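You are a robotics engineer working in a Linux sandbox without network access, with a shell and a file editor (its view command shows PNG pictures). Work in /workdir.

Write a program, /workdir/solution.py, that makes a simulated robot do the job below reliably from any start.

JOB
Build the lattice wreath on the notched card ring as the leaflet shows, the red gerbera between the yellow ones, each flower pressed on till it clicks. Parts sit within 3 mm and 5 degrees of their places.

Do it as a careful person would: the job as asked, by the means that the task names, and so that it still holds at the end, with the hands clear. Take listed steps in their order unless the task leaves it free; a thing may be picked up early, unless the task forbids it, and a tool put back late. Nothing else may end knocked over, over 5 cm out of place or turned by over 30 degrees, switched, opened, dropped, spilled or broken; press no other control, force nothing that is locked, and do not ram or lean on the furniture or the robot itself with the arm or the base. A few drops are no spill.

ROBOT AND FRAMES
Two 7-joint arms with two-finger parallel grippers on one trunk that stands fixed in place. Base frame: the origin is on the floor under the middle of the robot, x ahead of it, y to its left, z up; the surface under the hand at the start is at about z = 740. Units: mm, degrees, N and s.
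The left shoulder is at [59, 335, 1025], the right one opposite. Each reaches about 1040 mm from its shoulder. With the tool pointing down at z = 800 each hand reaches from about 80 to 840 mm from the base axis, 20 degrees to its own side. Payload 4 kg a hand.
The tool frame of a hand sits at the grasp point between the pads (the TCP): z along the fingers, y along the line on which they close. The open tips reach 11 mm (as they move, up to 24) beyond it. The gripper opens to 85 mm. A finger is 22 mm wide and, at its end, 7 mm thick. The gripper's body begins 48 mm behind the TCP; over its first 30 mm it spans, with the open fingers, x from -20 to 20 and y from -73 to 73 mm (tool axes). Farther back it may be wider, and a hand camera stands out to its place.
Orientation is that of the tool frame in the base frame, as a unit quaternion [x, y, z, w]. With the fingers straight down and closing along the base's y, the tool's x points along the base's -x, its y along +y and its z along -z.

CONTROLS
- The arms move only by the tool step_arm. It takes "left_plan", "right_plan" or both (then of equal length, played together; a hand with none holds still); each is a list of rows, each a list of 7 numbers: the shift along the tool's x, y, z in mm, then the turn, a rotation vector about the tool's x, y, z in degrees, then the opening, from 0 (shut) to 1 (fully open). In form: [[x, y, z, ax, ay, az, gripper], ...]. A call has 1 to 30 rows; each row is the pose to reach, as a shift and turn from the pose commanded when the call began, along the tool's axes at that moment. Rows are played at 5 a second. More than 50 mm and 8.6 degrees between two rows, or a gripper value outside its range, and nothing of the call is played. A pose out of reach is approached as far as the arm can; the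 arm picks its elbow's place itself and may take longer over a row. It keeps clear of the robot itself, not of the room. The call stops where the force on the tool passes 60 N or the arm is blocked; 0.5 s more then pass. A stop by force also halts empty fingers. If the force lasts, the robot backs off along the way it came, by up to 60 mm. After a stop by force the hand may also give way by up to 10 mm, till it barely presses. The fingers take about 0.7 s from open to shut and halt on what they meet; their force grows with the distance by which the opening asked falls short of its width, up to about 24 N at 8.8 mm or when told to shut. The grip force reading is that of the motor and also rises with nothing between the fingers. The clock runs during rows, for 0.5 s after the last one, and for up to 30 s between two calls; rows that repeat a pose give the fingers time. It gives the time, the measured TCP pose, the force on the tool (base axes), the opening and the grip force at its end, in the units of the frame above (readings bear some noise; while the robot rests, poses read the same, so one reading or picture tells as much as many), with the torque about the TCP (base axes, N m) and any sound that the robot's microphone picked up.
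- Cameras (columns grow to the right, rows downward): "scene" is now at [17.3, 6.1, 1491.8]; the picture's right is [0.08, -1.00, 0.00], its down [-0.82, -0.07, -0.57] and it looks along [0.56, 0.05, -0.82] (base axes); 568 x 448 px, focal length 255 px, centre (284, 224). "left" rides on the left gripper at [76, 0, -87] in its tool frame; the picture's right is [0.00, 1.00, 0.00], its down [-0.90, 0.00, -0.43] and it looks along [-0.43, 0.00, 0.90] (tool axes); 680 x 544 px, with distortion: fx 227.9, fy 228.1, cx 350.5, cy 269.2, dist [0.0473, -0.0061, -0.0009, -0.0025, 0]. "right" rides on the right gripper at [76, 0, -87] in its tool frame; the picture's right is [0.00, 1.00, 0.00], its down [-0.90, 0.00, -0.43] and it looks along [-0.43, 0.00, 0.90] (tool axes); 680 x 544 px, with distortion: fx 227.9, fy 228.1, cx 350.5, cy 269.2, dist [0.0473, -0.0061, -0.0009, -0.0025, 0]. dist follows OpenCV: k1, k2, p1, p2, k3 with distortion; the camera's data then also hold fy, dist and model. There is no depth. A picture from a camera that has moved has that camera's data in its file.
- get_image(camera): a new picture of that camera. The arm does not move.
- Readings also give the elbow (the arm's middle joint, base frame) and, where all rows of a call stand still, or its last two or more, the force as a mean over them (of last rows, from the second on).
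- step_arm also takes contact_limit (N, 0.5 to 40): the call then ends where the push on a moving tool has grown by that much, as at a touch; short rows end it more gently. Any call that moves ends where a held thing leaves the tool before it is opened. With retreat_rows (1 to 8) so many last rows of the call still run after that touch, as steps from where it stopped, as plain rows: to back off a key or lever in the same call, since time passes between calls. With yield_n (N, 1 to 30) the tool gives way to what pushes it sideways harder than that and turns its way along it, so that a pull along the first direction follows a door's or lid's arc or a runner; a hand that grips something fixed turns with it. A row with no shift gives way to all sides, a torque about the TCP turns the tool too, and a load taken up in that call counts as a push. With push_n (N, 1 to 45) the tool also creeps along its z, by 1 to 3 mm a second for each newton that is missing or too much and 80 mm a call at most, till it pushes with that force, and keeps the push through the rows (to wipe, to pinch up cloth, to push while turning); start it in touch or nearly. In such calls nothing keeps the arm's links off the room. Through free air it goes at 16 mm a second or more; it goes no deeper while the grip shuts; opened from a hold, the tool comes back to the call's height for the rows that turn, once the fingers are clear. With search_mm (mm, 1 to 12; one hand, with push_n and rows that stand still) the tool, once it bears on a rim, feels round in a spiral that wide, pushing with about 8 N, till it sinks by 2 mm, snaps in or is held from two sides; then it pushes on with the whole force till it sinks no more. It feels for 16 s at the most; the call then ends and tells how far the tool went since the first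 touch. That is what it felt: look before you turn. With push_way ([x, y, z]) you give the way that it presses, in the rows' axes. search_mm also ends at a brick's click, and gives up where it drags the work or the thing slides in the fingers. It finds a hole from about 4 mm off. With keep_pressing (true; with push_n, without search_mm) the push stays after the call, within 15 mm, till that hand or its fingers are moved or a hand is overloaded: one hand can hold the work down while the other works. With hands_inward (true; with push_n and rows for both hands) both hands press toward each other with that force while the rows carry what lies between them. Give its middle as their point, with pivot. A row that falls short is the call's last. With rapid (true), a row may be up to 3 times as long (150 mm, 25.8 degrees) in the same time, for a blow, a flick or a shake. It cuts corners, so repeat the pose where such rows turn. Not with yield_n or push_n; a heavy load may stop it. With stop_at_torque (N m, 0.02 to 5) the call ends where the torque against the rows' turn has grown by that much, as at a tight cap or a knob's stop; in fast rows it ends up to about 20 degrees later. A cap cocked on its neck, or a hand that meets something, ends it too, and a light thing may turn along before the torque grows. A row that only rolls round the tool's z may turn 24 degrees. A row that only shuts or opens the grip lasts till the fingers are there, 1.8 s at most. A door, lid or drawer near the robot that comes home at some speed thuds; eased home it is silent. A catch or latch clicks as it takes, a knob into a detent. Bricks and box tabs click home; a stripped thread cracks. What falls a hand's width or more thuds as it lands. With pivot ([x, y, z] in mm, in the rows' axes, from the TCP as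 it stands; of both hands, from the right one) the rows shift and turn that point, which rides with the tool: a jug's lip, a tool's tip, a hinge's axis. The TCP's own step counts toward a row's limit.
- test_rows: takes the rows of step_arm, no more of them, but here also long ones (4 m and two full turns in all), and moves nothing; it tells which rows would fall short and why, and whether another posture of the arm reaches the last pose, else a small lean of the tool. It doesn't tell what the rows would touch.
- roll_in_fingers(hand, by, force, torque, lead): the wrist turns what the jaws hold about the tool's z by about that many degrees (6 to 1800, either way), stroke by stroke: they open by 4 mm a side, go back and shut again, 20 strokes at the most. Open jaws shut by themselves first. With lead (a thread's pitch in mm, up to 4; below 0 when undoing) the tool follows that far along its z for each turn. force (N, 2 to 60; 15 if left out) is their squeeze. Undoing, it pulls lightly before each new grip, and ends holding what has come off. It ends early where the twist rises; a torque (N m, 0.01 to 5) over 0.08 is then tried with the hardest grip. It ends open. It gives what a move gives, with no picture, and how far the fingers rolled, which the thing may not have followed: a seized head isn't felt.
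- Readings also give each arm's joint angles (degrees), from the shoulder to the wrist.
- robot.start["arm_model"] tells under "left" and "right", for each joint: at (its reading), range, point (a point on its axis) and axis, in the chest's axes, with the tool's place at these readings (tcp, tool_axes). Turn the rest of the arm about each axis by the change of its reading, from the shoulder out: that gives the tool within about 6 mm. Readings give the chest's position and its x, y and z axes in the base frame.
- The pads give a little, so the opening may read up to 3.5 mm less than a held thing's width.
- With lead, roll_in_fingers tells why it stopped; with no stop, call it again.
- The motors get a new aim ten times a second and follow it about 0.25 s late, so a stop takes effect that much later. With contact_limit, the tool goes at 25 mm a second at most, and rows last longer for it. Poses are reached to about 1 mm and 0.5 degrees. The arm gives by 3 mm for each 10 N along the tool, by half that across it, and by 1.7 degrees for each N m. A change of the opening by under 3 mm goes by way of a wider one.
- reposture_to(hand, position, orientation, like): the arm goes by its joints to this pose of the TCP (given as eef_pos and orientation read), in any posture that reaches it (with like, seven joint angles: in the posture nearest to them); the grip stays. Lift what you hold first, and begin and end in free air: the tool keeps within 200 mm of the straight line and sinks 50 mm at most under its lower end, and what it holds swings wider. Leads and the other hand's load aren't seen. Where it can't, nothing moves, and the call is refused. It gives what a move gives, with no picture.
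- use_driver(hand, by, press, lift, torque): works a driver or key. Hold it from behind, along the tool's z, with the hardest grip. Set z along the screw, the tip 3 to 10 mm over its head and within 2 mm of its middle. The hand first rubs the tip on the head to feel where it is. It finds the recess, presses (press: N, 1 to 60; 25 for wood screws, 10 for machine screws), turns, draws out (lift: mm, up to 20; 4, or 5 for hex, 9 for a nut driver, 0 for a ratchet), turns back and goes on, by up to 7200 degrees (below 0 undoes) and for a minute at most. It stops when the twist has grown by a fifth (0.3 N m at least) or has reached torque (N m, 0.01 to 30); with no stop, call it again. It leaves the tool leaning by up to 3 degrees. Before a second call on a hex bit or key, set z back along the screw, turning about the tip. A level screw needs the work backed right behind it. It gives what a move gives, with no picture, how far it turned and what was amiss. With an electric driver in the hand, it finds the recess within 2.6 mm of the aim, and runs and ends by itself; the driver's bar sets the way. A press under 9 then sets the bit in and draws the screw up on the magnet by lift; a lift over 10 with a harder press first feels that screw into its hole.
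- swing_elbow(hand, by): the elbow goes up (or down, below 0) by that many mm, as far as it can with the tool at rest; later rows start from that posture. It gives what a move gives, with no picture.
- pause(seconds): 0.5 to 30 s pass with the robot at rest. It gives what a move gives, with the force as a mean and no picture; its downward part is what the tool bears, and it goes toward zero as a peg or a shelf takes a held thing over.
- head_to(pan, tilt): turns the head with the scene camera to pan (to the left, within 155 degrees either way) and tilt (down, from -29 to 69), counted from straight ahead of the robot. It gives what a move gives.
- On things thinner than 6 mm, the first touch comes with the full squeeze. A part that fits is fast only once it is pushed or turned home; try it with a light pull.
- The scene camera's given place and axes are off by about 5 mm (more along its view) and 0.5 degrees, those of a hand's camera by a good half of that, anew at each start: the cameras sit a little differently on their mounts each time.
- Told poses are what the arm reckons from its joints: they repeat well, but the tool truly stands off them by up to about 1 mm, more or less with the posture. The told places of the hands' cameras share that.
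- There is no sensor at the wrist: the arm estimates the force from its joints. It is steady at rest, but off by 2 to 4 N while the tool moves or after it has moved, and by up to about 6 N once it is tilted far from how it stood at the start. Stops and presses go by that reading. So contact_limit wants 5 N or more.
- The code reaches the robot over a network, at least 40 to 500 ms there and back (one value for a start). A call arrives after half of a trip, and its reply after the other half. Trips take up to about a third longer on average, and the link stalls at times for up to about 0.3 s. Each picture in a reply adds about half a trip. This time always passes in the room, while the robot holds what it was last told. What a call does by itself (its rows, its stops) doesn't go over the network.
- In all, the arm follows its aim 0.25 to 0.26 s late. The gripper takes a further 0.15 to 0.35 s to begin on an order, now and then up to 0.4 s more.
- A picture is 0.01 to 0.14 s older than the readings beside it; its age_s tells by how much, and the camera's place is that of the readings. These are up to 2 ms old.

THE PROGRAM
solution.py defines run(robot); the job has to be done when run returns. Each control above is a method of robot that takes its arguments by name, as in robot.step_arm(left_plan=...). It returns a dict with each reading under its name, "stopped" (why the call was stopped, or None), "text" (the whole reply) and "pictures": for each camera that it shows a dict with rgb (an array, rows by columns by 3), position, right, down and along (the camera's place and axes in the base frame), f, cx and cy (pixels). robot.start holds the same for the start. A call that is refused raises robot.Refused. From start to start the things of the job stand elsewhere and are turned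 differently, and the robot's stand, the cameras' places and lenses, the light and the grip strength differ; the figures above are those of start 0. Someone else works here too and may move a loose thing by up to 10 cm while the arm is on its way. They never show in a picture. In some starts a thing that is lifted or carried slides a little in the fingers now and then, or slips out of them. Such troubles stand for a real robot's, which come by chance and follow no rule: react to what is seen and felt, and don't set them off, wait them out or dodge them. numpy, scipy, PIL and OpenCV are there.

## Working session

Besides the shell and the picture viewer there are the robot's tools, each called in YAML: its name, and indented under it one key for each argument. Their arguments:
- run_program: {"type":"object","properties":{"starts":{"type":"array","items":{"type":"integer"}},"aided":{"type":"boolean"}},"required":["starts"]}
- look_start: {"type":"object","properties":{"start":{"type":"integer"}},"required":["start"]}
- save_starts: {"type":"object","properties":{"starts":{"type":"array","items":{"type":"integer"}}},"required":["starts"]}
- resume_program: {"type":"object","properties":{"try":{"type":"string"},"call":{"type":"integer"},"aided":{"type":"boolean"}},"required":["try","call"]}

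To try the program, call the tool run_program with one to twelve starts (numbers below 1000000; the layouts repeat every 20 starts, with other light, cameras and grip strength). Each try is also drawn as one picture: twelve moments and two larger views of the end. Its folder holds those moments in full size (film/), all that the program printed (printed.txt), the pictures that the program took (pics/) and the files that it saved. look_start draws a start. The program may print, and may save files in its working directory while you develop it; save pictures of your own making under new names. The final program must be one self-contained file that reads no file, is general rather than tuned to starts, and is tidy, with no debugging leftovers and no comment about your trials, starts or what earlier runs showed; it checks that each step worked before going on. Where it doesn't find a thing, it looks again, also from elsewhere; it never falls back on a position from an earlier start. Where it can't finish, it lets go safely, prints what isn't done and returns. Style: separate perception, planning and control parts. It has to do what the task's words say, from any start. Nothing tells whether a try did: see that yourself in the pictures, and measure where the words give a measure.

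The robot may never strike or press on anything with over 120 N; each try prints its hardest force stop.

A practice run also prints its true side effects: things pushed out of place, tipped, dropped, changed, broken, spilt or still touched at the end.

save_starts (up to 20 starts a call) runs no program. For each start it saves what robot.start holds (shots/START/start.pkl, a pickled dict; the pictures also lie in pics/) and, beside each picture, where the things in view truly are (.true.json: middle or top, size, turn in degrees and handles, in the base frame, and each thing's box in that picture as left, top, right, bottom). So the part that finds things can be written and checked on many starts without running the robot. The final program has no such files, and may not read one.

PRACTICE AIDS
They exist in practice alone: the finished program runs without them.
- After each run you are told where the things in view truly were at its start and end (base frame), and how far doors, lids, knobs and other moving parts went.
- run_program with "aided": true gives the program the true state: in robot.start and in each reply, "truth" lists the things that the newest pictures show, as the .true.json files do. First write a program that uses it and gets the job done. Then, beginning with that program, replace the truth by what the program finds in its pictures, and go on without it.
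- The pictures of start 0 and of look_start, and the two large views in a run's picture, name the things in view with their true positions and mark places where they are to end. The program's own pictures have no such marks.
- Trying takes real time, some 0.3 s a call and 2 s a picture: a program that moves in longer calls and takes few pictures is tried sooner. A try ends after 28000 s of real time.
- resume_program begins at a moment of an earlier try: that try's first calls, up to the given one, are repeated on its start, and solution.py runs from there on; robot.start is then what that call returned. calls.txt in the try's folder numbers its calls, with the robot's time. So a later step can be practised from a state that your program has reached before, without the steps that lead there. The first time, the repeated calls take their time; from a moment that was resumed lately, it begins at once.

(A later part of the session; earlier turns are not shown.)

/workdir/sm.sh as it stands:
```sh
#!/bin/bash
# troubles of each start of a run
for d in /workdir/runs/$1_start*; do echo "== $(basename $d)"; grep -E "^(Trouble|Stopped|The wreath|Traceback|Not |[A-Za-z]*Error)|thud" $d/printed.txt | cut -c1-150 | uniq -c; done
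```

run_program:
  starts: [8,2,5,1,4,6]
  aided: true

```text
start 8: the program ran to its end; ended at 653 s after 419 calls; force stops 0; side effects: none; picture: runs/011_start8/film.png
truly, at the start (base frame, mm): notched card ring middle [427.0, 84.0, 766.0], turned -89.0 degrees; long lattice stick middle [427.0, -114.0, 757.0], turned 1.0 degrees; long lattice stick middle [428.0, -141.0, 757.0], turned 1.0 degrees; long lattice stick middle [428.0, -168.0, 757.0], turned 1.0 degrees; short lattice stick middle [657.0, -226.0, 746.0], turned -95.0 degrees; short lattice stick middle [431.0, -303.0, 757.0], turned 1.0 degrees; long lattice stick middle [429.0, -195.0, 757.0], turned 1.0 degrees; long lattice stick middle [429.0, -222.0, 757.0], turned 1.0 degrees; long lattice stick middle [430.0, -249.0, 757.0], turned 1.0 degrees; short lattice stick middle [432.0, -330.0, 757.0], turned 1.0 degrees; short lattice stick middle [449.0, -454.0, 746.0], turned 62.0 degrees; bronze plait middle [436.0, 448.0, 747.0], turned -94.0 degrees; fern sprig middle [679.0, 86.0, 744.0], turned -86.0 degrees; fern sprig middle [674.0, -223.0, 751.0], turned -25.0 degrees; fern sprig middle [673.0, -121.0, 745.0], turned 13.0 degrees; fern sprig middle [434.0, -455.0, 752.0], turned -160.0 degrees
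truly, at the end (base frame, mm): notched card ring middle [427.0, 84.0, 766.0], turned -88.0 degrees; long lattice stick middle [427.0, 85.0, 748.0], turned 92.0 degrees; long lattice stick middle [465.0, 86.0, 748.0], turned 92.0 degrees; long lattice stick middle [389.0, 83.0, 748.0], turned 93.0 degrees; short lattice stick middle [430.0, 8.0, 755.0], turned -178.0 degrees; short lattice stick middle [503.0, 87.0, 748.0], turned 93.0 degrees; long lattice stick middle [428.0, 84.0, 755.0], turned 2.0 degrees; long lattice stick middle [428.0, 46.0, 755.0], turned 2.0 degrees; long lattice stick middle [426.0, 122.0, 755.0], turned 2.0 degrees; short lattice stick middle [351.0, 81.0, 748.0], turned 92.0 degrees; short lattice stick middle [423.0, 160.0, 755.0], turned -177.0 degrees; bronze plait middle [428.0, 136.0, 791.0], turned -86.0 degrees; fern sprig middle [679.0, 86.0, 744.0], turned -86.0 degrees; fern sprig middle [597.0, -393.0, 744.0], turned -90.0 degrees; fern sprig middle [673.0, -121.0, 744.0], turned 13.0 degrees; fern sprig middle [543.0, -487.0, 744.0], turned -89.0 degrees

start 2: the program ran to its end; ended at 533 s after 348 calls; force stops 0; side effects: none; picture: runs/011_start2/film.png
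truly, at the start (base frame, mm): notched card ring middle [497.0, 100.0, 766.0], turned -90.0 degrees; long lattice stick middle [479.0, -86.0, 757.0], turned 0.0 degrees; long lattice stick middle [479.0, -113.0, 757.0], turned 0.0 degrees; long lattice stick middle [478.0, -140.0, 757.0], turned 0.0 degrees; short lattice stick middle [478.0, -248.0, 757.0], turned 0.0 degrees; short lattice stick middle [478.0, -275.0, 757.0], turned 0.0 degrees; long lattice stick middle [478.0, -167.0, 757.0], turned 0.0 degrees; long lattice stick middle [478.0, -194.0, 757.0], turned 0.0 degrees; long lattice stick middle [478.0, -221.0, 757.0], turned 0.0 degrees; short lattice stick middle [442.0, -412.0, 743.0], turned -7.0 degrees; short lattice stick middle [815.0, -236.0, 747.0], turned -163.0 degrees; bronze plait middle [484.0, 438.0, 747.0], turned -89.0 degrees; fern sprig middle [689.0, 219.0, 744.0], turned 100.0 degrees; fern sprig middle [718.0, 26.0, 744.0], turned 110.0 degrees; fern sprig middle [701.0, -113.0, 744.0], turned -160.0 degrees; fern sprig middle [753.0, -256.0, 744.0], turned 175.0 degrees
truly, at the end (base frame, mm): notched card ring middle [492.0, 100.0, 766.0], turned -90.0 degrees; long lattice stick middle [492.0, 100.0, 748.0], turned 90.0 degrees; long lattice stick middle [530.0, 99.0, 748.0], turned -90.0 degrees; long lattice stick middle [454.0, 101.0, 748.0], turned 90.0 degrees; short lattice stick middle [568.0, 100.0, 748.0], turned -90.0 degrees; short lattice stick middle [416.0, 101.0, 748.0], turned 90.0 degrees; long lattice stick middle [492.0, 101.0, 755.0], turned 0.0 degrees; long lattice stick middle [492.0, 62.0, 755.0], turned 0.0 degrees; long lattice stick middle [491.0, 138.0, 755.0], turned 0.0 degrees; short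 lattice stick middle [492.0, 25.0, 755.0], turned 0.0 degrees; short lattice stick middle [492.0, 176.0, 755.0], turned 180.0 degrees; bronze plait middle [486.0, 304.0, 769.0], turned -89.0 degrees; fern sprig middle [689.0, 219.0, 744.0], turned 100.0 degrees; fern sprig middle [718.0, 26.0, 744.0], turned 110.0 degrees; fern sprig middle [701.0, -113.0, 744.0], turned -160.0 degrees; fern sprig middle [753.0, -256.0, 744.0], turned 175.0 degrees

start 5: the program ran to its end; ended at 406 s after 279 calls; force stops 0; side effects: none; picture: runs/011_start5/film.png
truly, at the start (base frame, mm): notched card ring middle [434.0, 18.0, 766.0], turned -92.0 degrees; long lattice stick middle [441.0, -176.0, 757.0], turned -8.0 degrees; long lattice stick middle [437.0, -203.0, 757.0], turned -8.0 degrees; long lattice stick middle [433.0, -229.0, 757.0], turned -8.0 degrees; short lattice stick middle [419.0, -336.0, 757.0], turned -8.0 degrees; short lattice stick middle [415.0, -363.0, 757.0], turned -8.0 degrees; long lattice stick middle [430.0, -256.0, 757.0], turned -8.0 degrees; long lattice stick middle [426.0, -283.0, 757.0], turned -8.0 degrees; long lattice stick middle [423.0, -310.0, 757.0], turned -8.0 degrees; short lattice stick middle [649.0, -356.0, 747.0], turned 99.0 degrees; short lattice stick middle [383.0, -486.0, 746.0], turned 38.0 degrees; bronze plait middle [460.0, 378.0, 747.0], turned -91.0 degrees; fern sprig middle [653.0, 189.0, 744.0], turned -95.0 degrees; fern sprig middle [630.0, 8.0, 744.0], turned -84.0 degrees; fern sprig middle [735.0, -264.0, 744.0], turned -77.0 degrees; fern sprig middle [636.0, -343.0, 744.0], turned 177.0 degrees
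truly, at the end (base frame, mm): notched card ring middle [430.0, 18.0, 766.0], turned -93.0 degrees; long lattice stick middle [430.0, 18.0, 748.0], turned 87.0 degrees; long lattice stick middle [468.0, 17.0, 748.0], turned 87.0 degrees; long lattice stick middle [392.0, 20.0, 748.0], turned 87.0 degrees; short lattice stick middle [506.0, 15.0, 748.0], turned 87.0 degrees; short lattice stick middle [353.0, 22.0, 748.0], turned 87.0 degrees; long lattice stick middle [429.0, 18.0, 755.0], turned -3.0 degrees; long lattice stick middle [428.0, -20.0, 755.0], turned -3.0 degrees; long lattice stick middle [430.0, 56.0, 755.0], turned -3.0 degrees; short lattice stick middle [433.0, 94.0, 755.0], turned 177.0 degrees; short lattice stick middle [426.0, -58.0, 755.0], turned -3.0 degrees; bronze plait middle [451.0, 284.0, 769.0], turned -91.0 degrees; fern sprig middle [653.0, 189.0, 744.0], turned -95.0 degrees; fern sprig middle [630.0, 8.0, 744.0], turned -84.0 degrees; fern sprig middle [735.0, -264.0, 744.0], turned -77.0 degrees; fern sprig middle [637.0, -343.0, 745.0], turned 178.0 degrees

start 1: the program ran to its end; ended at 658 s after 344 calls; force stops 0; side effects: none; picture: runs/011_start1/film.png
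truly, at the start (base frame, mm): notched card ring middle [447.0, -18.0, 766.0], turned -90.0 degrees; long lattice stick middle [428.0, -227.0, 757.0], turned -5.0 degrees; long lattice stick middle [426.0, -254.0, 757.0], turned -5.0 degrees; long lattice stick middle [423.0, -281.0, 757.0], turned -5.0 degrees; short lattice stick middle [413.0, -389.0, 757.0], turned -5.0 degrees; short lattice stick middle [411.0, -415.0, 757.0], turned -5.0 degrees; long lattice stick middle [421.0, -308.0, 757.0], turned -5.0 degrees; long lattice stick middle [418.0, -335.0, 757.0], turned -5.0 degrees; long lattice stick middle [416.0, -362.0, 757.0], turned -5.0 degrees; short lattice stick middle [702.0, -292.0, 743.0], turned -155.0 degrees; short lattice stick middle [623.0, -503.0, 743.0], turned 178.0 degrees; bronze plait middle [428.0, 344.0, 747.0], turned -88.0 degrees; fern sprig middle [651.0, 113.0, 744.0], turned -106.0 degrees; fern sprig middle [651.0, -38.0, 744.0], turned -71.0 degrees; fern sprig middle [720.0, -315.0, 744.0], turned 26.0 degrees; fern sprig middle [630.0, -435.0, 744.0], turned -14.0 degrees
truly, at the end (base frame, mm): notched card ring middle [446.0, -18.0, 766.0], turned -90.0 degrees; long lattice stick middle [447.0, -18.0, 748.0], turned 90.0 degrees; long lattice stick middle [484.0, -18.0, 748.0], turned 90.0 degrees; long lattice stick middle [409.0, -18.0, 748.0], turned 90.0 degrees; short lattice stick middle [522.0, -19.0, 748.0], turned 90.0 degrees; short lattice stick middle [370.0, -19.0, 748.0], turned 90.0 degrees; long lattice stick middle [446.0, -19.0, 755.0], turned 0.0 degrees; long lattice stick middle [446.0, -56.0, 755.0], turned -180.0 degrees; long lattice stick middle [447.0, 20.0, 755.0], turned -180.0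 degrees; short lattice stick middle [784.0, -256.0, 743.0], turned -156.0 degrees; short lattice stick middle [447.0, -94.0, 755.0], turned 180.0 degrees; bronze plait middle [428.0, 344.0, 747.0], turned -88.0 degrees; fern sprig middle [651.0, 113.0, 744.0], turned -106.0 degrees; fern sprig middle [640.0, -30.0, 744.0], turned -87.0 degrees; fern sprig middle [720.0, -315.0, 744.0], turned 26.0 degrees; fern sprig middle [630.0, -435.0, 744.0], turned -14.0 degrees

start 4: the program ran to its end; ended at 43 s after 40 calls; force stops 0; side effects: none; picture: runs/011_start4/film.png
truly, at the start (base frame, mm): notched card ring middle [379.0, -57.0, 766.0], turned -88.0 degrees; long lattice stick middle [379.0, -241.0, 757.0], turned 1.0 degrees; long lattice stick middle [380.0, -268.0, 757.0], turned 1.0 degrees; long lattice stick middle [380.0, -295.0, 757.0], turned 1.0 degrees; short lattice stick middle [381.0, -403.0, 757.0], turned 1.0 degrees; short lattice stick middle [385.0, -580.0, 743.0], turned -19.0 degrees; long lattice stick middle [380.0, -322.0, 757.0], turned 1.0 degrees; long lattice stick middle [380.0, -349.0, 757.0], turned 1.0 degrees; long lattice stick middle [381.0, -376.0, 757.0], turned 1.0 degrees; short lattice stick middle [381.0, -457.0, 757.0], turned 1.0 degrees; short lattice stick middle [602.0, -401.0, 746.0], turned 82.0 degrees; bronze plait middle [395.0, 298.0, 747.0], turned -89.0 degrees; fern sprig middle [579.0, -11.0, 744.0], turned -99.0 degrees; fern sprig middle [649.0, -21.0, 744.0], turned 85.0 degrees; fern sprig middle [601.0, -174.0, 744.0], turned 40.0 degrees; fern sprig middle [577.0, -495.0, 744.0], turned 102.0 degrees
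truly, at the end (base frame, mm): notched card ring middle [379.0, -57.0, 766.0], turned -88.0 degrees; long lattice stick middle [379.0, -241.0, 757.0], turned 1.0 degrees; long lattice stick middle [380.0, -268.0, 757.0], turned 1.0 degrees; long lattice stick middle [380.0, -295.0, 757.0], turned 1.0 degrees; short lattice stick middle [381.0, -403.0, 757.0], turned 1.0 degrees; short lattice stick middle [385.0, -580.0, 743.0], turned -19.0 degrees; long lattice stick middle [380.0, -322.0, 757.0], turned 1.0 degrees; long lattice stick middle [380.0, -349.0, 757.0], turned 1.0 degrees; long lattice stick middle [381.0, -376.0, 757.0], turned 1.0 degrees; short lattice stick middle [381.0, -457.0, 757.0], turned 1.0 degrees; short lattice stick middle [602.0, -401.0, 746.0], turned 82.0 degrees; bronze plait middle [395.0, 298.0, 747.0], turned -89.0 degrees; fern sprig middle [579.0, -11.0, 744.0], turned -99.0 degrees; fern sprig middle [649.0, -21.0, 744.0], turned 85.0 degrees; fern sprig middle [601.0, -174.0, 744.0], turned 40.0 degrees; fern sprig middle [577.0, -495.0, 744.0], turned 102.0 degrees

start 6: the program ran to its end; ended at 574 s after 360 calls; force stops 0; side effects: none; picture: runs/011_start6/film.png
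truly, at the start (base frame, mm): notched card ring middle [397.0, 0.0, 766.0], turned -90.0 degrees; long lattice stick middle [388.0, -193.0, 757.0], turned 0.0 degrees; long lattice stick middle [388.0, -220.0, 757.0], turned 0.0 degrees; long lattice stick middle [388.0, -247.0, 757.0], turned 0.0 degrees; short lattice stick middle [405.0, -538.0, 743.0], turned 11.0 degrees; short lattice stick middle [388.0, -382.0, 757.0], turned 0.0 degrees; long lattice stick middle [388.0, -274.0, 757.0], turned 0.0 degrees; long lattice stick middle [388.0, -301.0, 757.0], turned 0.0 degrees; long lattice stick middle [388.0, -328.0, 757.0], turned 0.0 degrees; short lattice stick middle [388.0, -409.0, 757.0], turned 0.0 degrees; short lattice stick middle [619.0, -387.0, 743.0], turned 83.0 degrees; bronze plait middle [401.0, 337.0, 747.0], turned -90.0 degrees; fern sprig middle [611.0, 197.0, 744.0], turned 98.0 degrees; fern sprig middle [697.0, -319.0, 744.0], turned 45.0 degrees; fern sprig middle [572.0, -209.0, 744.0], turned -40.0 degrees; fern sprig middle [599.0, -338.0, 744.0], turned -101.0 degrees
truly, at the end (base frame, mm): notched card ring middle [399.0, -4.0, 766.0], turned -91.0 degrees; long lattice stick middle [399.0, -3.0, 748.0], turned 89.0 degrees; long lattice stick middle [438.0, -4.0, 748.0], turned 89.0 degrees; long lattice stick middle [362.0, -3.0, 748.0], turned 89.0 degrees; short lattice stick middle [401.0, 72.0, 755.0], turned 179.0 degrees; short lattice stick middle [475.0, -5.0, 748.0], turned 89.0 degrees; long lattice stick middle [400.0, -4.0, 755.0], turned -1.0 degrees; long lattice stick middle [399.0, -41.0, 755.0], turned -1.0 degrees; long lattice stick middle [401.0, 34.0, 755.0], turned -1.0 degrees; short lattice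 stick middle [323.0, -3.0, 748.0], turned 89.0 degrees; short lattice stick middle [399.0, -80.0, 755.0], turned -1.0 degrees; bronze plait middle [400.0, -3.0, 767.0], turned -91.0 degrees; fern sprig middle [611.0, 197.0, 744.0], turned 98.0 degrees; fern sprig middle [697.0, -319.0, 744.0], turned 45.0 degrees; fern sprig middle [572.0, -209.0, 744.0], turned -40.0 degrees; fern sprig middle [599.0, -338.0, 744.0], turned -101.0 degrees
```

```bash
cd /workdir; ./sm.sh 011 | head -120
```

```text
== 011_start1
      2 Trouble with a long stick: it slipped out of the fingers
      1 Trouble with a short stick: its end doesn't show
      7 Trouble with a short stick: it isn't where it was seen
      1 Trouble with a short stick: none is to be seen
      4 Trouble with a short stick: it isn't where it was seen
      1 Trouble with a short stick: none is to be seen
      2 Trouble with a short stick: it isn't where it was seen
      1 Stopped, as a short stick failed 12 times. Not in place are sticks: 1, plait: 1, ferns: 4, flowers: 5.
== 011_start2
      1 Trouble with a long stick: it slipped out of the fingers
      1 Trouble with a short stick: it slipped out of the fingers
      2 Trouble with a long stick: it slipped out of the fingers
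      1 Trouble with a long stick: the fingers closed to 12 mm, not 7
      1 Trouble with a short stick: it slipped out of the fingers
      1 Trouble with the plait: it slipped out of the fingers
      1 Trouble with the plait: it isn't where it was seen
      7 Trouble with the plait: its eyelets don't show
      1 Trouble with the plait: it isn't where it was seen
      2 Trouble with the plait: its eyelets don't show
      1 Stopped, as the plait failed 12 times. Not in place are plait: 1, ferns: 4, flowers: 5.
== 011_start4
     12 Trouble with the set-up of the left hand: out of reach
      1 Stopped, as the set-up of the left hand failed 12 times. Not in place are sticks: 10, plait: 1, ferns: 4, flowers: 5.
      1 Trouble taking the right hand away: out of reach
== 011_start5
      1 Trouble with the plait: it slipped out of the fingers
      5 Trouble with the plait: its eyelets don't show
      1 Trouble with the plait: it isn't where it was seen
      4 Trouble with the plait: its eyelets don't show
      1 Trouble with the plait: it isn't where it was seen
      1 Stopped, as the plait failed 12 times. Not in place are plait: 1, ferns: 4, flowers: 5.
== 011_start6
      2 Trouble with a long stick: it slipped out of the fingers
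      2 Trouble with a short stick: it slipped out of the fingers
      1 Trouble with the plait: it doesn't lie on the ring
      4 Trouble with the plait: its eyelets don't show
      1 Trouble with the plait: it isn't where it was seen
      6 Trouble with the plait: its eyelets don't show
      1 Stopped, as the plait failed 12 times. Not in place are plait: 1, ferns: 4, flowers: 5.
== 011_start8
      2 Trouble with a long stick: it slipped out of the fingers
      2 Trouble with a long stick: the fingers closed to 12 mm, not 7
      2 Trouble with a long stick: it isn't where it was seen
      2 Trouble with a short stick: it slipped out of the fingers
      1 Trouble with the plait: it slipped out of the fingers
      1 Trouble with the plait: stopped in row 2 (left hand): the held thing left the tool; the commanded pose is now the measured one
      1 Trouble with the plait: it slipped out of the fingers
      9 Trouble with the plait: its eyelets don't show
      1 Stopped, as the plait failed 12 times. Not in place are plait: 1, ferns: 4, flowers: 5.
```

```bash
cd /workdir; wc -l src/*.py; cat src/g_job.py
```

```text
  212 src/a_model.py
  201 src/b_view.py
  234 src/c_ring.py
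  405 src/d_parts.py
   70 src/dev.py
  243 src/e_plan.py
   34 src/explib.py
  201 src/f_control.py
  462 src/g_job.py
 2062 total
# ======================================================================================
# The job
# ======================================================================================

TRIES = 12
FINDERS = {"stick": find_sticks, "fern": find_ferns, "flower": find_flowers}
MEASURERS = {"stick": measure_stick, "fern": measure_fern, "flower": measure_flower}


class Job:
    def __init__(self, robot):
        self.robot = robot
        self.arms = {hand: Arm(robot, hand) for hand in SIDE}
        self.ring = None
        self.filled = []            # the slots that have their stick
        self.plait_on = False
        self.ferns, self.flowers = [], []       # the pegs that have theirs
        self.loose = []             # parts that were seen lying about
        self.tried = []             # those that the present step has gone for
        self.astray = None          # about where a part was lost sight of
        self.lean = 0.0             # of the next grasp, if an upright one had no room

    # ----- the steps, in the leaflet's order -------------------------------------------

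    def build(self):
        for hand in SIDE:
            self.attempt(f"the set-up of the {hand} hand", self.set_up, hand)
        for slot in SLOTS:
            self.attempt(f"a {slot.kind} stick", self.lay_stick, slot)
        self.attempt("the plait", self.lay_plait)
        for _ in FERN_TURNS:
            self.attempt("a fern", self.add_fern)
        for peg, colour in FLOWER_COLOURS.items():
            self.attempt(f"a {colour} flower", self.add_flower, peg)

    def attempt(self, what, step, *arguments):
        self.tried, self.astray, self.lean = [], None, 0.0
        ring_lost = False
        for _ in range(TRIES):
            try:
                if ring_lost:
                    self.find_ring_again()
                    ring_lost = False
                return step(*arguments)
            except (Setback, self.robot.Refused) as trouble:
                print(f"Trouble with {what}: {trouble}")
                ring_lost = ring_lost or isinstance(trouble, RingLost)
                if isinstance(trouble, Dropped):
                    self.astray = trouble.place
                if isinstance(trouble, Blocked):
                    self.lean = (self.lean + 8) % 24
                self.empty_hands()
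        raise Unfinished(f"{what} failed {TRIES} times")

    def missing(self):
        counts = {"sticks": len(SLOTS) - len(self.filled), "plait": 1 - self.plait_on,
                  "ferns": len(FERN_TURNS) - len(self.ferns),
                  "flowers": len(FLOWER_COLOURS) - len(self.flowers)}
        return ", ".join(f"{name}: {count}" for name, count in counts.items() if count)

    # ----- hands -----------------------------------------------------------------------

    def rest(self, hand):
        arm, pose = self.arms[hand], rest_pose(hand)
        if np.linalg.norm(arm.aim.origin - pose.origin) > 20:
            arm.travel(pose)

    def use(self, hand):
        """This hand's arm, with the other one out of the way."""
        for other in SIDE:
            if other != hand:
                self.rest(other)
        return self.arms[hand]

    def empty_hands(self):
        """Puts what a hand still holds back where it was taken from."""
        for arm in self.arms.values():
            if arm.held:
                try:
                    arm.put_down(arm.grasp.pose)
                except (Setback, self.robot.Refused) as trouble:
                    print(f"Trouble putting it back: {trouble}")
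                    self.astray = arm.aim.origin

    def withdraw(self):
        self.empty_hands()
        for hand in SIDE:
            try:
                self.rest(hand)
            except (Setback, self.robot.Refused) as trouble:
                print(f"Trouble taking the {hand} hand away: {trouble}")

    # ----- finding things --------------------------------------------------------------

    def overviews(self, near):
        """Views from high over the table, beginning at the given place."""
        places = [p for p in SURVEY_PLACES if level_distance(p, near[:2]) > 60]
        places.sort(key=lambda place: level_distance(place, near[:2]))
        for place in [near] + places:
            arm = self.use(nearer_hand(place))
            arm.travel(survey_pose(arm.hand, place), FULL_OPENING)
            view = arm.look()
            if self.ring:
                for finder in FINDERS.values():
                    self.remember(part for part in finder(view) if not self.is_built_in(part, view))
            yield view

    def find_hoop(self, rough):
        """The middle of the plait, which is rough, or of the smooth card ring."""
        def views():
            for hand in SIDE:
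                self.rest(hand)
            self.robot.head_to(pan=10, tilt=55)
            yield View(self.robot.get_image(camera="scene")["pictures"]["scene"])
            yield from self.overviews(np.array(SURVEY_PLACES[2]))

        for view in views():
            for middle, roughness in find_hoops(view):
                if (roughness > 0.028) == rough:
                    return middle
        raise Setback("it is nowhere to be seen")

    def remember(self, parts):
        for part in parts:
            twins = [other for other in self.loose if part.is_at(other)]
            if part.kind != "stick" or all(other.kind == "stick" for other in twins):
                self.loose = [other for other in self.loose if other not in twins] + [part]

    def is_built_in(self, part, view):
        """Whether a part that seems to lie on the table is one of the wreath's."""
        if part.family == "stick":
            built = [self.ring @ slot.frame for slot in self.filled]
        elif part.family == "fern":
            built = [self.ring @ fern_seat(peg) for peg in self.ferns]
        else:
            built = [self.ring @ flower_seat(peg) for peg in self.flowers]
        height = part.place[2] - TABLE
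        return any(part.is_at(Part(part.kind, Frame(seen_at(view, frame.origin, height), frame.axes),
                                   200)) for frame in built)

    def candidates(self, kind):
        """The loose parts of a kind; looks for them if none is known or one went astray."""
        def known(*kinds):
            return [part for part in self.loose
                    if part.kind in kinds and sum(map(part.is_at, self.tried)) < 4]

        if self.astray is None and known(kind):
            return known(kind)
        usual = {"stick": 0, "fern": 2, "flower": 3}[family_of(kind)]
        near = np.array(SURVEY_PLACES[usual] if self.astray is None else self.astray[:2])
        before, astray, self.astray = list(self.loose), self.astray is not None, None
        for _ in self.overviews(near):
            parts = known(kind, family_of(kind))
            strays = [part for part in parts if astray and not any(map(part.is_at, before))
                      and level_distance(part.middle[:2], near) < 110]
            if parts:
                return strays or parts
        self.tried = []
        raise Setback("none is to be seen")

    def choose(self, kind, seats):
        """The arm and the part for which the job is easiest."""
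        def cost(choice):
            hand, part = choice
            return (plan_grasp(hand, part, seats).cost + 40 * (part.kind != kind)
                    + 0.1 * level_distance(part.place, shoulder(hand))
                    + 0.3 * level_distance(part.place, self.ring.origin)
                    + 25 * sum(map(part.is_at, self.tried)))

        hand, part = min(((hand, part) for part in self.candidates(kind) for hand in SIDE), key=cost)
        return self.use(hand), part

    def inspect(self, arm, guess, seats=()):
        """Measures a part from close by. Gives it and the two views."""
        self.loose = [part for part in self.loose if not part.is_at(guess)]
        self.tried.append(guess)
        self.astray = guess.place
        grasp = plan_grasp(arm.hand, guess, seats)
        side, over = inspection_poses(arm.hand, guess, yaw_and_lean(grasp.pose)[0])
        arm.travel(side, FULL_OPENING if guess.family == "stick" else 60.0)
        aside = arm.look()
        arm.move(over)
        above = arm.look()
        part = MEASURERS[guess.family](above, aside, guess)
        if not part:
            raise Setback("it isn't where it was seen")
        return part, above, aside

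    def watch_ring(self, arm):
        """Takes a picture, and the ring's place from it."""
        view = arm.look()
        if not self.update_ring(view):
            raise RingLost("the ring isn't where it was")
        return view

    def update_ring(self, view):
        fit = locate_ring(view, self.ring, self.filled, covered=len(self.filled) == len(SLOTS))
        if fit:
            self.ring = Frame.level(at_height(fit[0](UP * 15), 0), fit[0].yaw)
        return bool(fit)

    def find_ring_again(self):
        if not any(map(self.update_ring, self.overviews(self.ring.origin))):
            raise RingLost("the ring is nowhere to be seen")
        self.loose = []

    def on_ring(self, seats):
        return [self.ring @ seat for seat in seats]

    # ----- step 1: the ring ------------------------------------------------------------

    def set_up(self, hand):
        """Finds the ring, feels the table in it, and learns how the hand's camera sits."""
        guess, self.ring = self.ring or Frame.level(self.find_hoop(rough=False), 0), None
        arm = self.use(hand)
        arm.travel(calibration_poses(hand, guess.origin)[0], FULL_OPENING)
        fit = locate_ring(arm.look(), guess, slack=30, search=True)
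        if not fit:
            raise Setback("the ring doesn't show from close by")
        arm.touch_table(fit[0].origin)
        views = []
        for pose in calibration_poses(hand, fit[0].origin):
            arm.travel(pose, FULL_OPENING, height=85)
            views.append(arm.look())
        result = calibrate_mount(views, guess)
        if not result:
            raise Setback("the views of the ring don't agree")
        arm.mount, ring = result
        for view in views:
            view.camera = view.mounted(arm.mount)
        self.ring = turn_to_pegs(views, ring)

    # ----- steps 2 and 3: the lattice --------------------------------------------------

    def fetch_stick(self, kind, seats):
        """Picks up a stick of this kind, first taking off any fern that lies on it."""
        kinds_left = {slot.kind for slot in SLOTS if slot not in self.filled}
        for _ in range(TRIES):
            arm, guess = self.choose(kind, seats)
            stick, above, aside = self.inspect(arm, guess, seats)
            fell_on_ring = segment_distance(self.ring.origin, *stick.ends) < RING_OUTER
            if fell_on_ring or (stick.kind == "stick" and kinds_left == {kind}):
                stick.kind = kind
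            covered = covered_points(above, stick)
            ferns = [fern for view in (above, aside) if len(covered) > 2
                     for fern in find_ferns(view) if segment_distance(covered, *fern.ends).min() < 22]
            if stick.kind == kind and not ferns:
                arm.grip(stick, plan_grasp(arm.hand, stick, seats, above, arm.yaw, self.lean))
                arm.lift()
                return arm
            self.remember([stick])
            if ferns:
                self.set_aside(ferns[0])
            self.astray = None
        raise Setback("none lies free")

    def measure_held_stick(self, arm, seat):
        """Holds the stick back over its seat, so that its end shows against the table."""
        half = STICK_LENGTH[arm.held.kind] / 2
        waiting = arm.carrying_to((self.ring @ seat).moved(UP * 62))
        eye, end = waiting(CAMERA_PLACE), (waiting @ arm.held.frame)([half, 0, 0])
        behind = eye + (end - eye) * (eye[2] - TABLE - LAYER_HEIGHT[0]) / (eye[2] - end[2])
        along = (self.ring @ seat).axes[:, 0]
        arm.travel(waiting.moved(along * (1.5 * NOTCH_PITCH - (behind - self.ring.origin) @ along)),
                   height=90)
        view = self.watch_ring(arm)
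        reach = held_stick_end(view, Part(arm.held.kind, view.tool @ arm.held.frame))
        if reach is None:
            raise Setback("its end doesn't show")
        arm.held.frame = arm.held.frame @ Frame.level([reach - half, 0, 0], 0)

    def lay_stick(self, slot):
        seats = spun(slot.frame, (0, 180))
        arm = self.fetch_stick(slot.kind, self.on_ring(seats))
        seat = seats[easiest_seat(arm.hand, self.on_ring(seats), arm.held.frame, arm.aim)]
        for _ in range(3):
            self.measure_held_stick(arm, seat)
            seated = arm.carrying_to(self.ring @ seat)
            arm.move(seated.moved(UP * 58), seated.moved(UP * 22), step=30.0)
            if arm.feel(seated.moved(UP * 1.2)) < 4:
                break
        else:
            raise Setback("it doesn't go into its notches")
        self.astray = self.ring.origin
        arm.release()
        sides = [(self.ring @ seat)([15, way * 115, 0]) for way in (-1, 1)]
        eye = min(sides, key=lambda p: level_distance(p, self.ring.origin)
                  + 0.1 * level_distance(p, shoulder(arm.hand)))
        arm.travel(look_pose(arm.hand, eye, 110, arm.yaw), 0.0, height=90)
        if not stick_is_seated(self.watch_ring(arm), self.ring, slot):
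            raise Setback("it doesn't lie in its notches")
        self.filled.append(slot)

    # ----- step 4: the plait -----------------------------------------------------------

    def fetch_plait(self):
        middle = self.find_hoop(rough=True)
        arm = self.use(nearer_hand(middle))
        arm.travel(survey_pose(arm.hand, middle), FULL_OPENING)
        overview = arm.look()
        plait = find_plait(overview, middle)
        if not plait:
            raise Setback("its eyelets don't show")
        grasp = plan_plait_grasp(arm.hand, plait, self.ring, overview)
        yaw = yaw_and_lean(grasp.pose)[0]
        eye = (plait.origin + grasp.pose.origin) / 2 - heading(yaw) * 20
        arm.travel(look_pose(arm.hand, eye, 130, yaw))
        closer = arm.look()
        found = [find_eyelets(view, plait, 8) for view in (overview, closer)]
        sightings = [(local, view.camera.origin, point)
                     for view, eyelets in zip((overview, closer), found) for local, point in eyelets]
        plait, miss = fit_plait(sightings, plait, plait.origin, [0.01, 0.01, 0.3, 1, 1, 0.01])
        if len(found[1]) < 2 or miss > 2.5:
            raise Setback("it isn't where it was seen")
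        arm.grip(Part("plait", plait), plan_plait_grasp(arm.hand, plait, self.ring, overview))
        arm.lift()
        return arm

    def eyelet_sightings(self, arm, plait, reach):
        """The eyelets in a new picture, in the axes of the ring as that picture shows it."""
        view = self.watch_ring(arm)
        to_ring = self.ring.inverse()
        return [(local, to_ring(view.camera.origin), to_ring(point))
                for local, point in find_eyelets(view, plait, reach)], view

    def lay_plait(self):
        arm = self.fetch_plait()
        observer = next(other for other in self.arms.values() if other is not arm)
        seat = Frame.level(UP * RING_HEIGHT, 0)

        def tool_at(height):
            return arm.carrying_to(self.ring.moved(UP * height))

        observer.travel(observer_pose(observer.hand, self.ring, tool_at(0)), FULL_OPENING)
        self.watch_ring(observer)
        arm.travel(tool_at(PEG_HEIGHT + 16), height=100)
        for _ in range(6):
            far, _ = self.eyelet_sightings(observer, arm.aim @ arm.held.frame, 12)
            near, view = self.eyelet_sightings(arm, arm.aim @ arm.held.frame, 12)
            if len(far) < 2:
                raise Setback("its eyelets don't show over the ring")
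            tool = self.ring.inverse() @ view.tool
            plait, _ = fit_plait(far + near, tool @ arm.held.frame, tool([0, 0, 18]),
                                 [0.1, 0.1, 0.5, 0.3, 0.3, 0.05])
            arm.held.frame = tool.inverse() @ plait
            if level_distance(plait(PEGS), PEGS).max() < 1.0 and plait.tilt < 0.8:
                break
            arm.move(tool_at(PEG_HEIGHT + 12), tool_at(PEG_HEIGHT + 7), step=5.0)
        if arm.feel(tool_at(RING_HEIGHT + 1.5)) > 4:
            raise Setback("it doesn't go onto the pegs")
        arm.release()
        if len(self.eyelet_sightings(observer, self.ring @ seat, 2)[0]) < 2:
            raise Setback("it doesn't lie on the ring")
        self.plait_on = True

    # ----- steps 5 and 6: ferns and flowers --------------------------------------------

    def fetch_for_peg(self, kind, seats):
        """Picks up a fern or flower. Gives the arm and the index of the seat for it."""
        seats = self.on_ring(seats)
        arm, guess = self.choose(kind, seats)
        part, above, _ = self.inspect(arm, guess, seats)
        arm.grip(part, plan_grasp(arm.hand, part, seats, above, arm.yaw, self.lean))
        self.locate_held(arm, arm.look(), height_known=True)
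        arm.lift()
        return arm, easiest_seat(arm.hand, seats, arm.held.frame, arm.aim)

    @staticmethod
    def locate_held(arm, view, height_known):
        centred = Frame(arm.held.place * [1, 0, 1], arm.held.frame.axes)
        frame = measure_held(view, Part(arm.held.kind, view.tool @ centred), height_known)
        if not frame:
            raise Setback("it doesn't show between the fingers")
        arm.held.frame = view.tool.inverse() @ frame

    def push_onto_peg(self, arm, seat, depth, force):
        """Lowers the held fern or flower over its peg, to this depth under its seat."""
        def tool_at(lift, aside=0.0):
            pose = arm.carrying_to(self.ring @ seat.moved(UP * lift))
            return pose.moved(pose.axes[:, 0] * aside)

        to_top = PEG_HEIGHT - seat.origin[2]
        arm.travel(tool_at(to_top + 18))
        arm.heard, height_felt = "", False
        for aside in (0.0, 0.0, 2.5, -2.5):
            self.locate_held(arm, self.watch_ring(arm), height_felt)
            arm.move(tool_at(to_top + 13, aside), tool_at(to_top + 7, aside), step=7.0)
            short = arm.feel(tool_at(-depth, aside), force) - depth
            if arm.clicked or short < 4:
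                return
            if abs(short - to_top) < 7:     # it stands on the peg, which tells how low it hangs
                arm.held.frame = arm.held.frame @ Frame.level(UP * (to_top - short), 0)
                height_felt = True
            arm.move(arm.aim.moved(UP * (to_top + 15 - min(short, to_top))), step=8.0)
        raise Setback("it doesn't go onto its peg")

    def set_aside(self, guess):
        """Moves a fern to a bare spot on the table."""
        hand = min(SIDE, key=lambda hand: plan_grasp(hand, guess).cost)
        spots = (free_place(view, hand, guess.place, self.ring)
                 for view in self.overviews(guess.place))
        spot = next((spot for spot in spots if spot is not None), None)
        if spot is None:
            raise Setback("there is no room to put a fern down")
        places = [frame @ Frame.level([-45, 0, 1], 0)
                  for frame in spun(Frame.level(spot, 0), (-90, 90))]
        arm = self.use(hand)
        fern, above, _ = self.inspect(arm, guess, places)
        arm.grip(fern, plan_grasp(hand, fern, places, above, arm.yaw, self.lean))
        arm.lift()
        place = places[easiest_seat(hand, places, arm.held.frame, arm.aim)]
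        arm.put_down(arm.carrying_to(place))
        self.remember([Part("fern", place)])

    def add_fern(self):
        pegs = [peg for peg in FERN_TURNS if peg not in self.ferns]
        arm, choice = self.fetch_for_peg("fern", map(fern_seat, pegs))
        self.push_onto_peg(arm, fern_seat(pegs[choice]), -1.0, Arm.TOUCH_FORCE)
        self.astray = arm.aim.origin
        arm.release()
        self.straighten_fern(arm, pegs[choice])
        self.ferns.append(pegs[choice])

    def straighten_fern(self, arm, peg):
        """Checks that the leaf points its way, and turns the fern on its peg if it doesn't."""
        for _ in range(3):
            over = (self.ring @ fern_seat(peg))([45, 0, 0]) - heading(arm.yaw) * 15
            arm.travel(look_pose(arm.hand, over, 110, arm.yaw), FULL_OPENING)
            view = self.watch_ring(arm)
            seat = self.ring @ fern_seat(peg)
            frame, match = fit_leaf([view], seat, False)
            if match < 0.15:
                break
            if abs(wrap(frame.yaw - seat.yaw)) < 2.5:
                return
            fern = Part("fern", frame.moved(UP * 2))
            arm.grip(fern, plan_grasp(arm.hand, fern, yaw_now=arm.yaw))
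            arm.feel(arm.carrying_to(seat.moved(UP * 3)))
            arm.release()
        raise Setback("it doesn't lie as it should")

    def add_flower(self, peg):
        seats = spun(flower_seat(peg), range(-60, 61, 15))
        arm, choice = self.fetch_for_peg(FLOWER_COLOURS[peg], seats)
        self.push_onto_peg(arm, seats[choice], 6.0, 12.0)
        if not arm.clicked:
            arm.feel(arm.aim.moved(-UP * 8), 15.0)
        if not arm.clicked:
            raise Setback("it didn't click")
        self.flowers.append(peg)
        arm.release()


def run(robot):
    job = Job(robot)
    try:
        job.build()
        print("The wreath is built.")
    except Unfinished as reason:
        print(f"Stopped, as {reason}. Not in place are {job.missing()}.")
    finally:
        job.withdraw()
```

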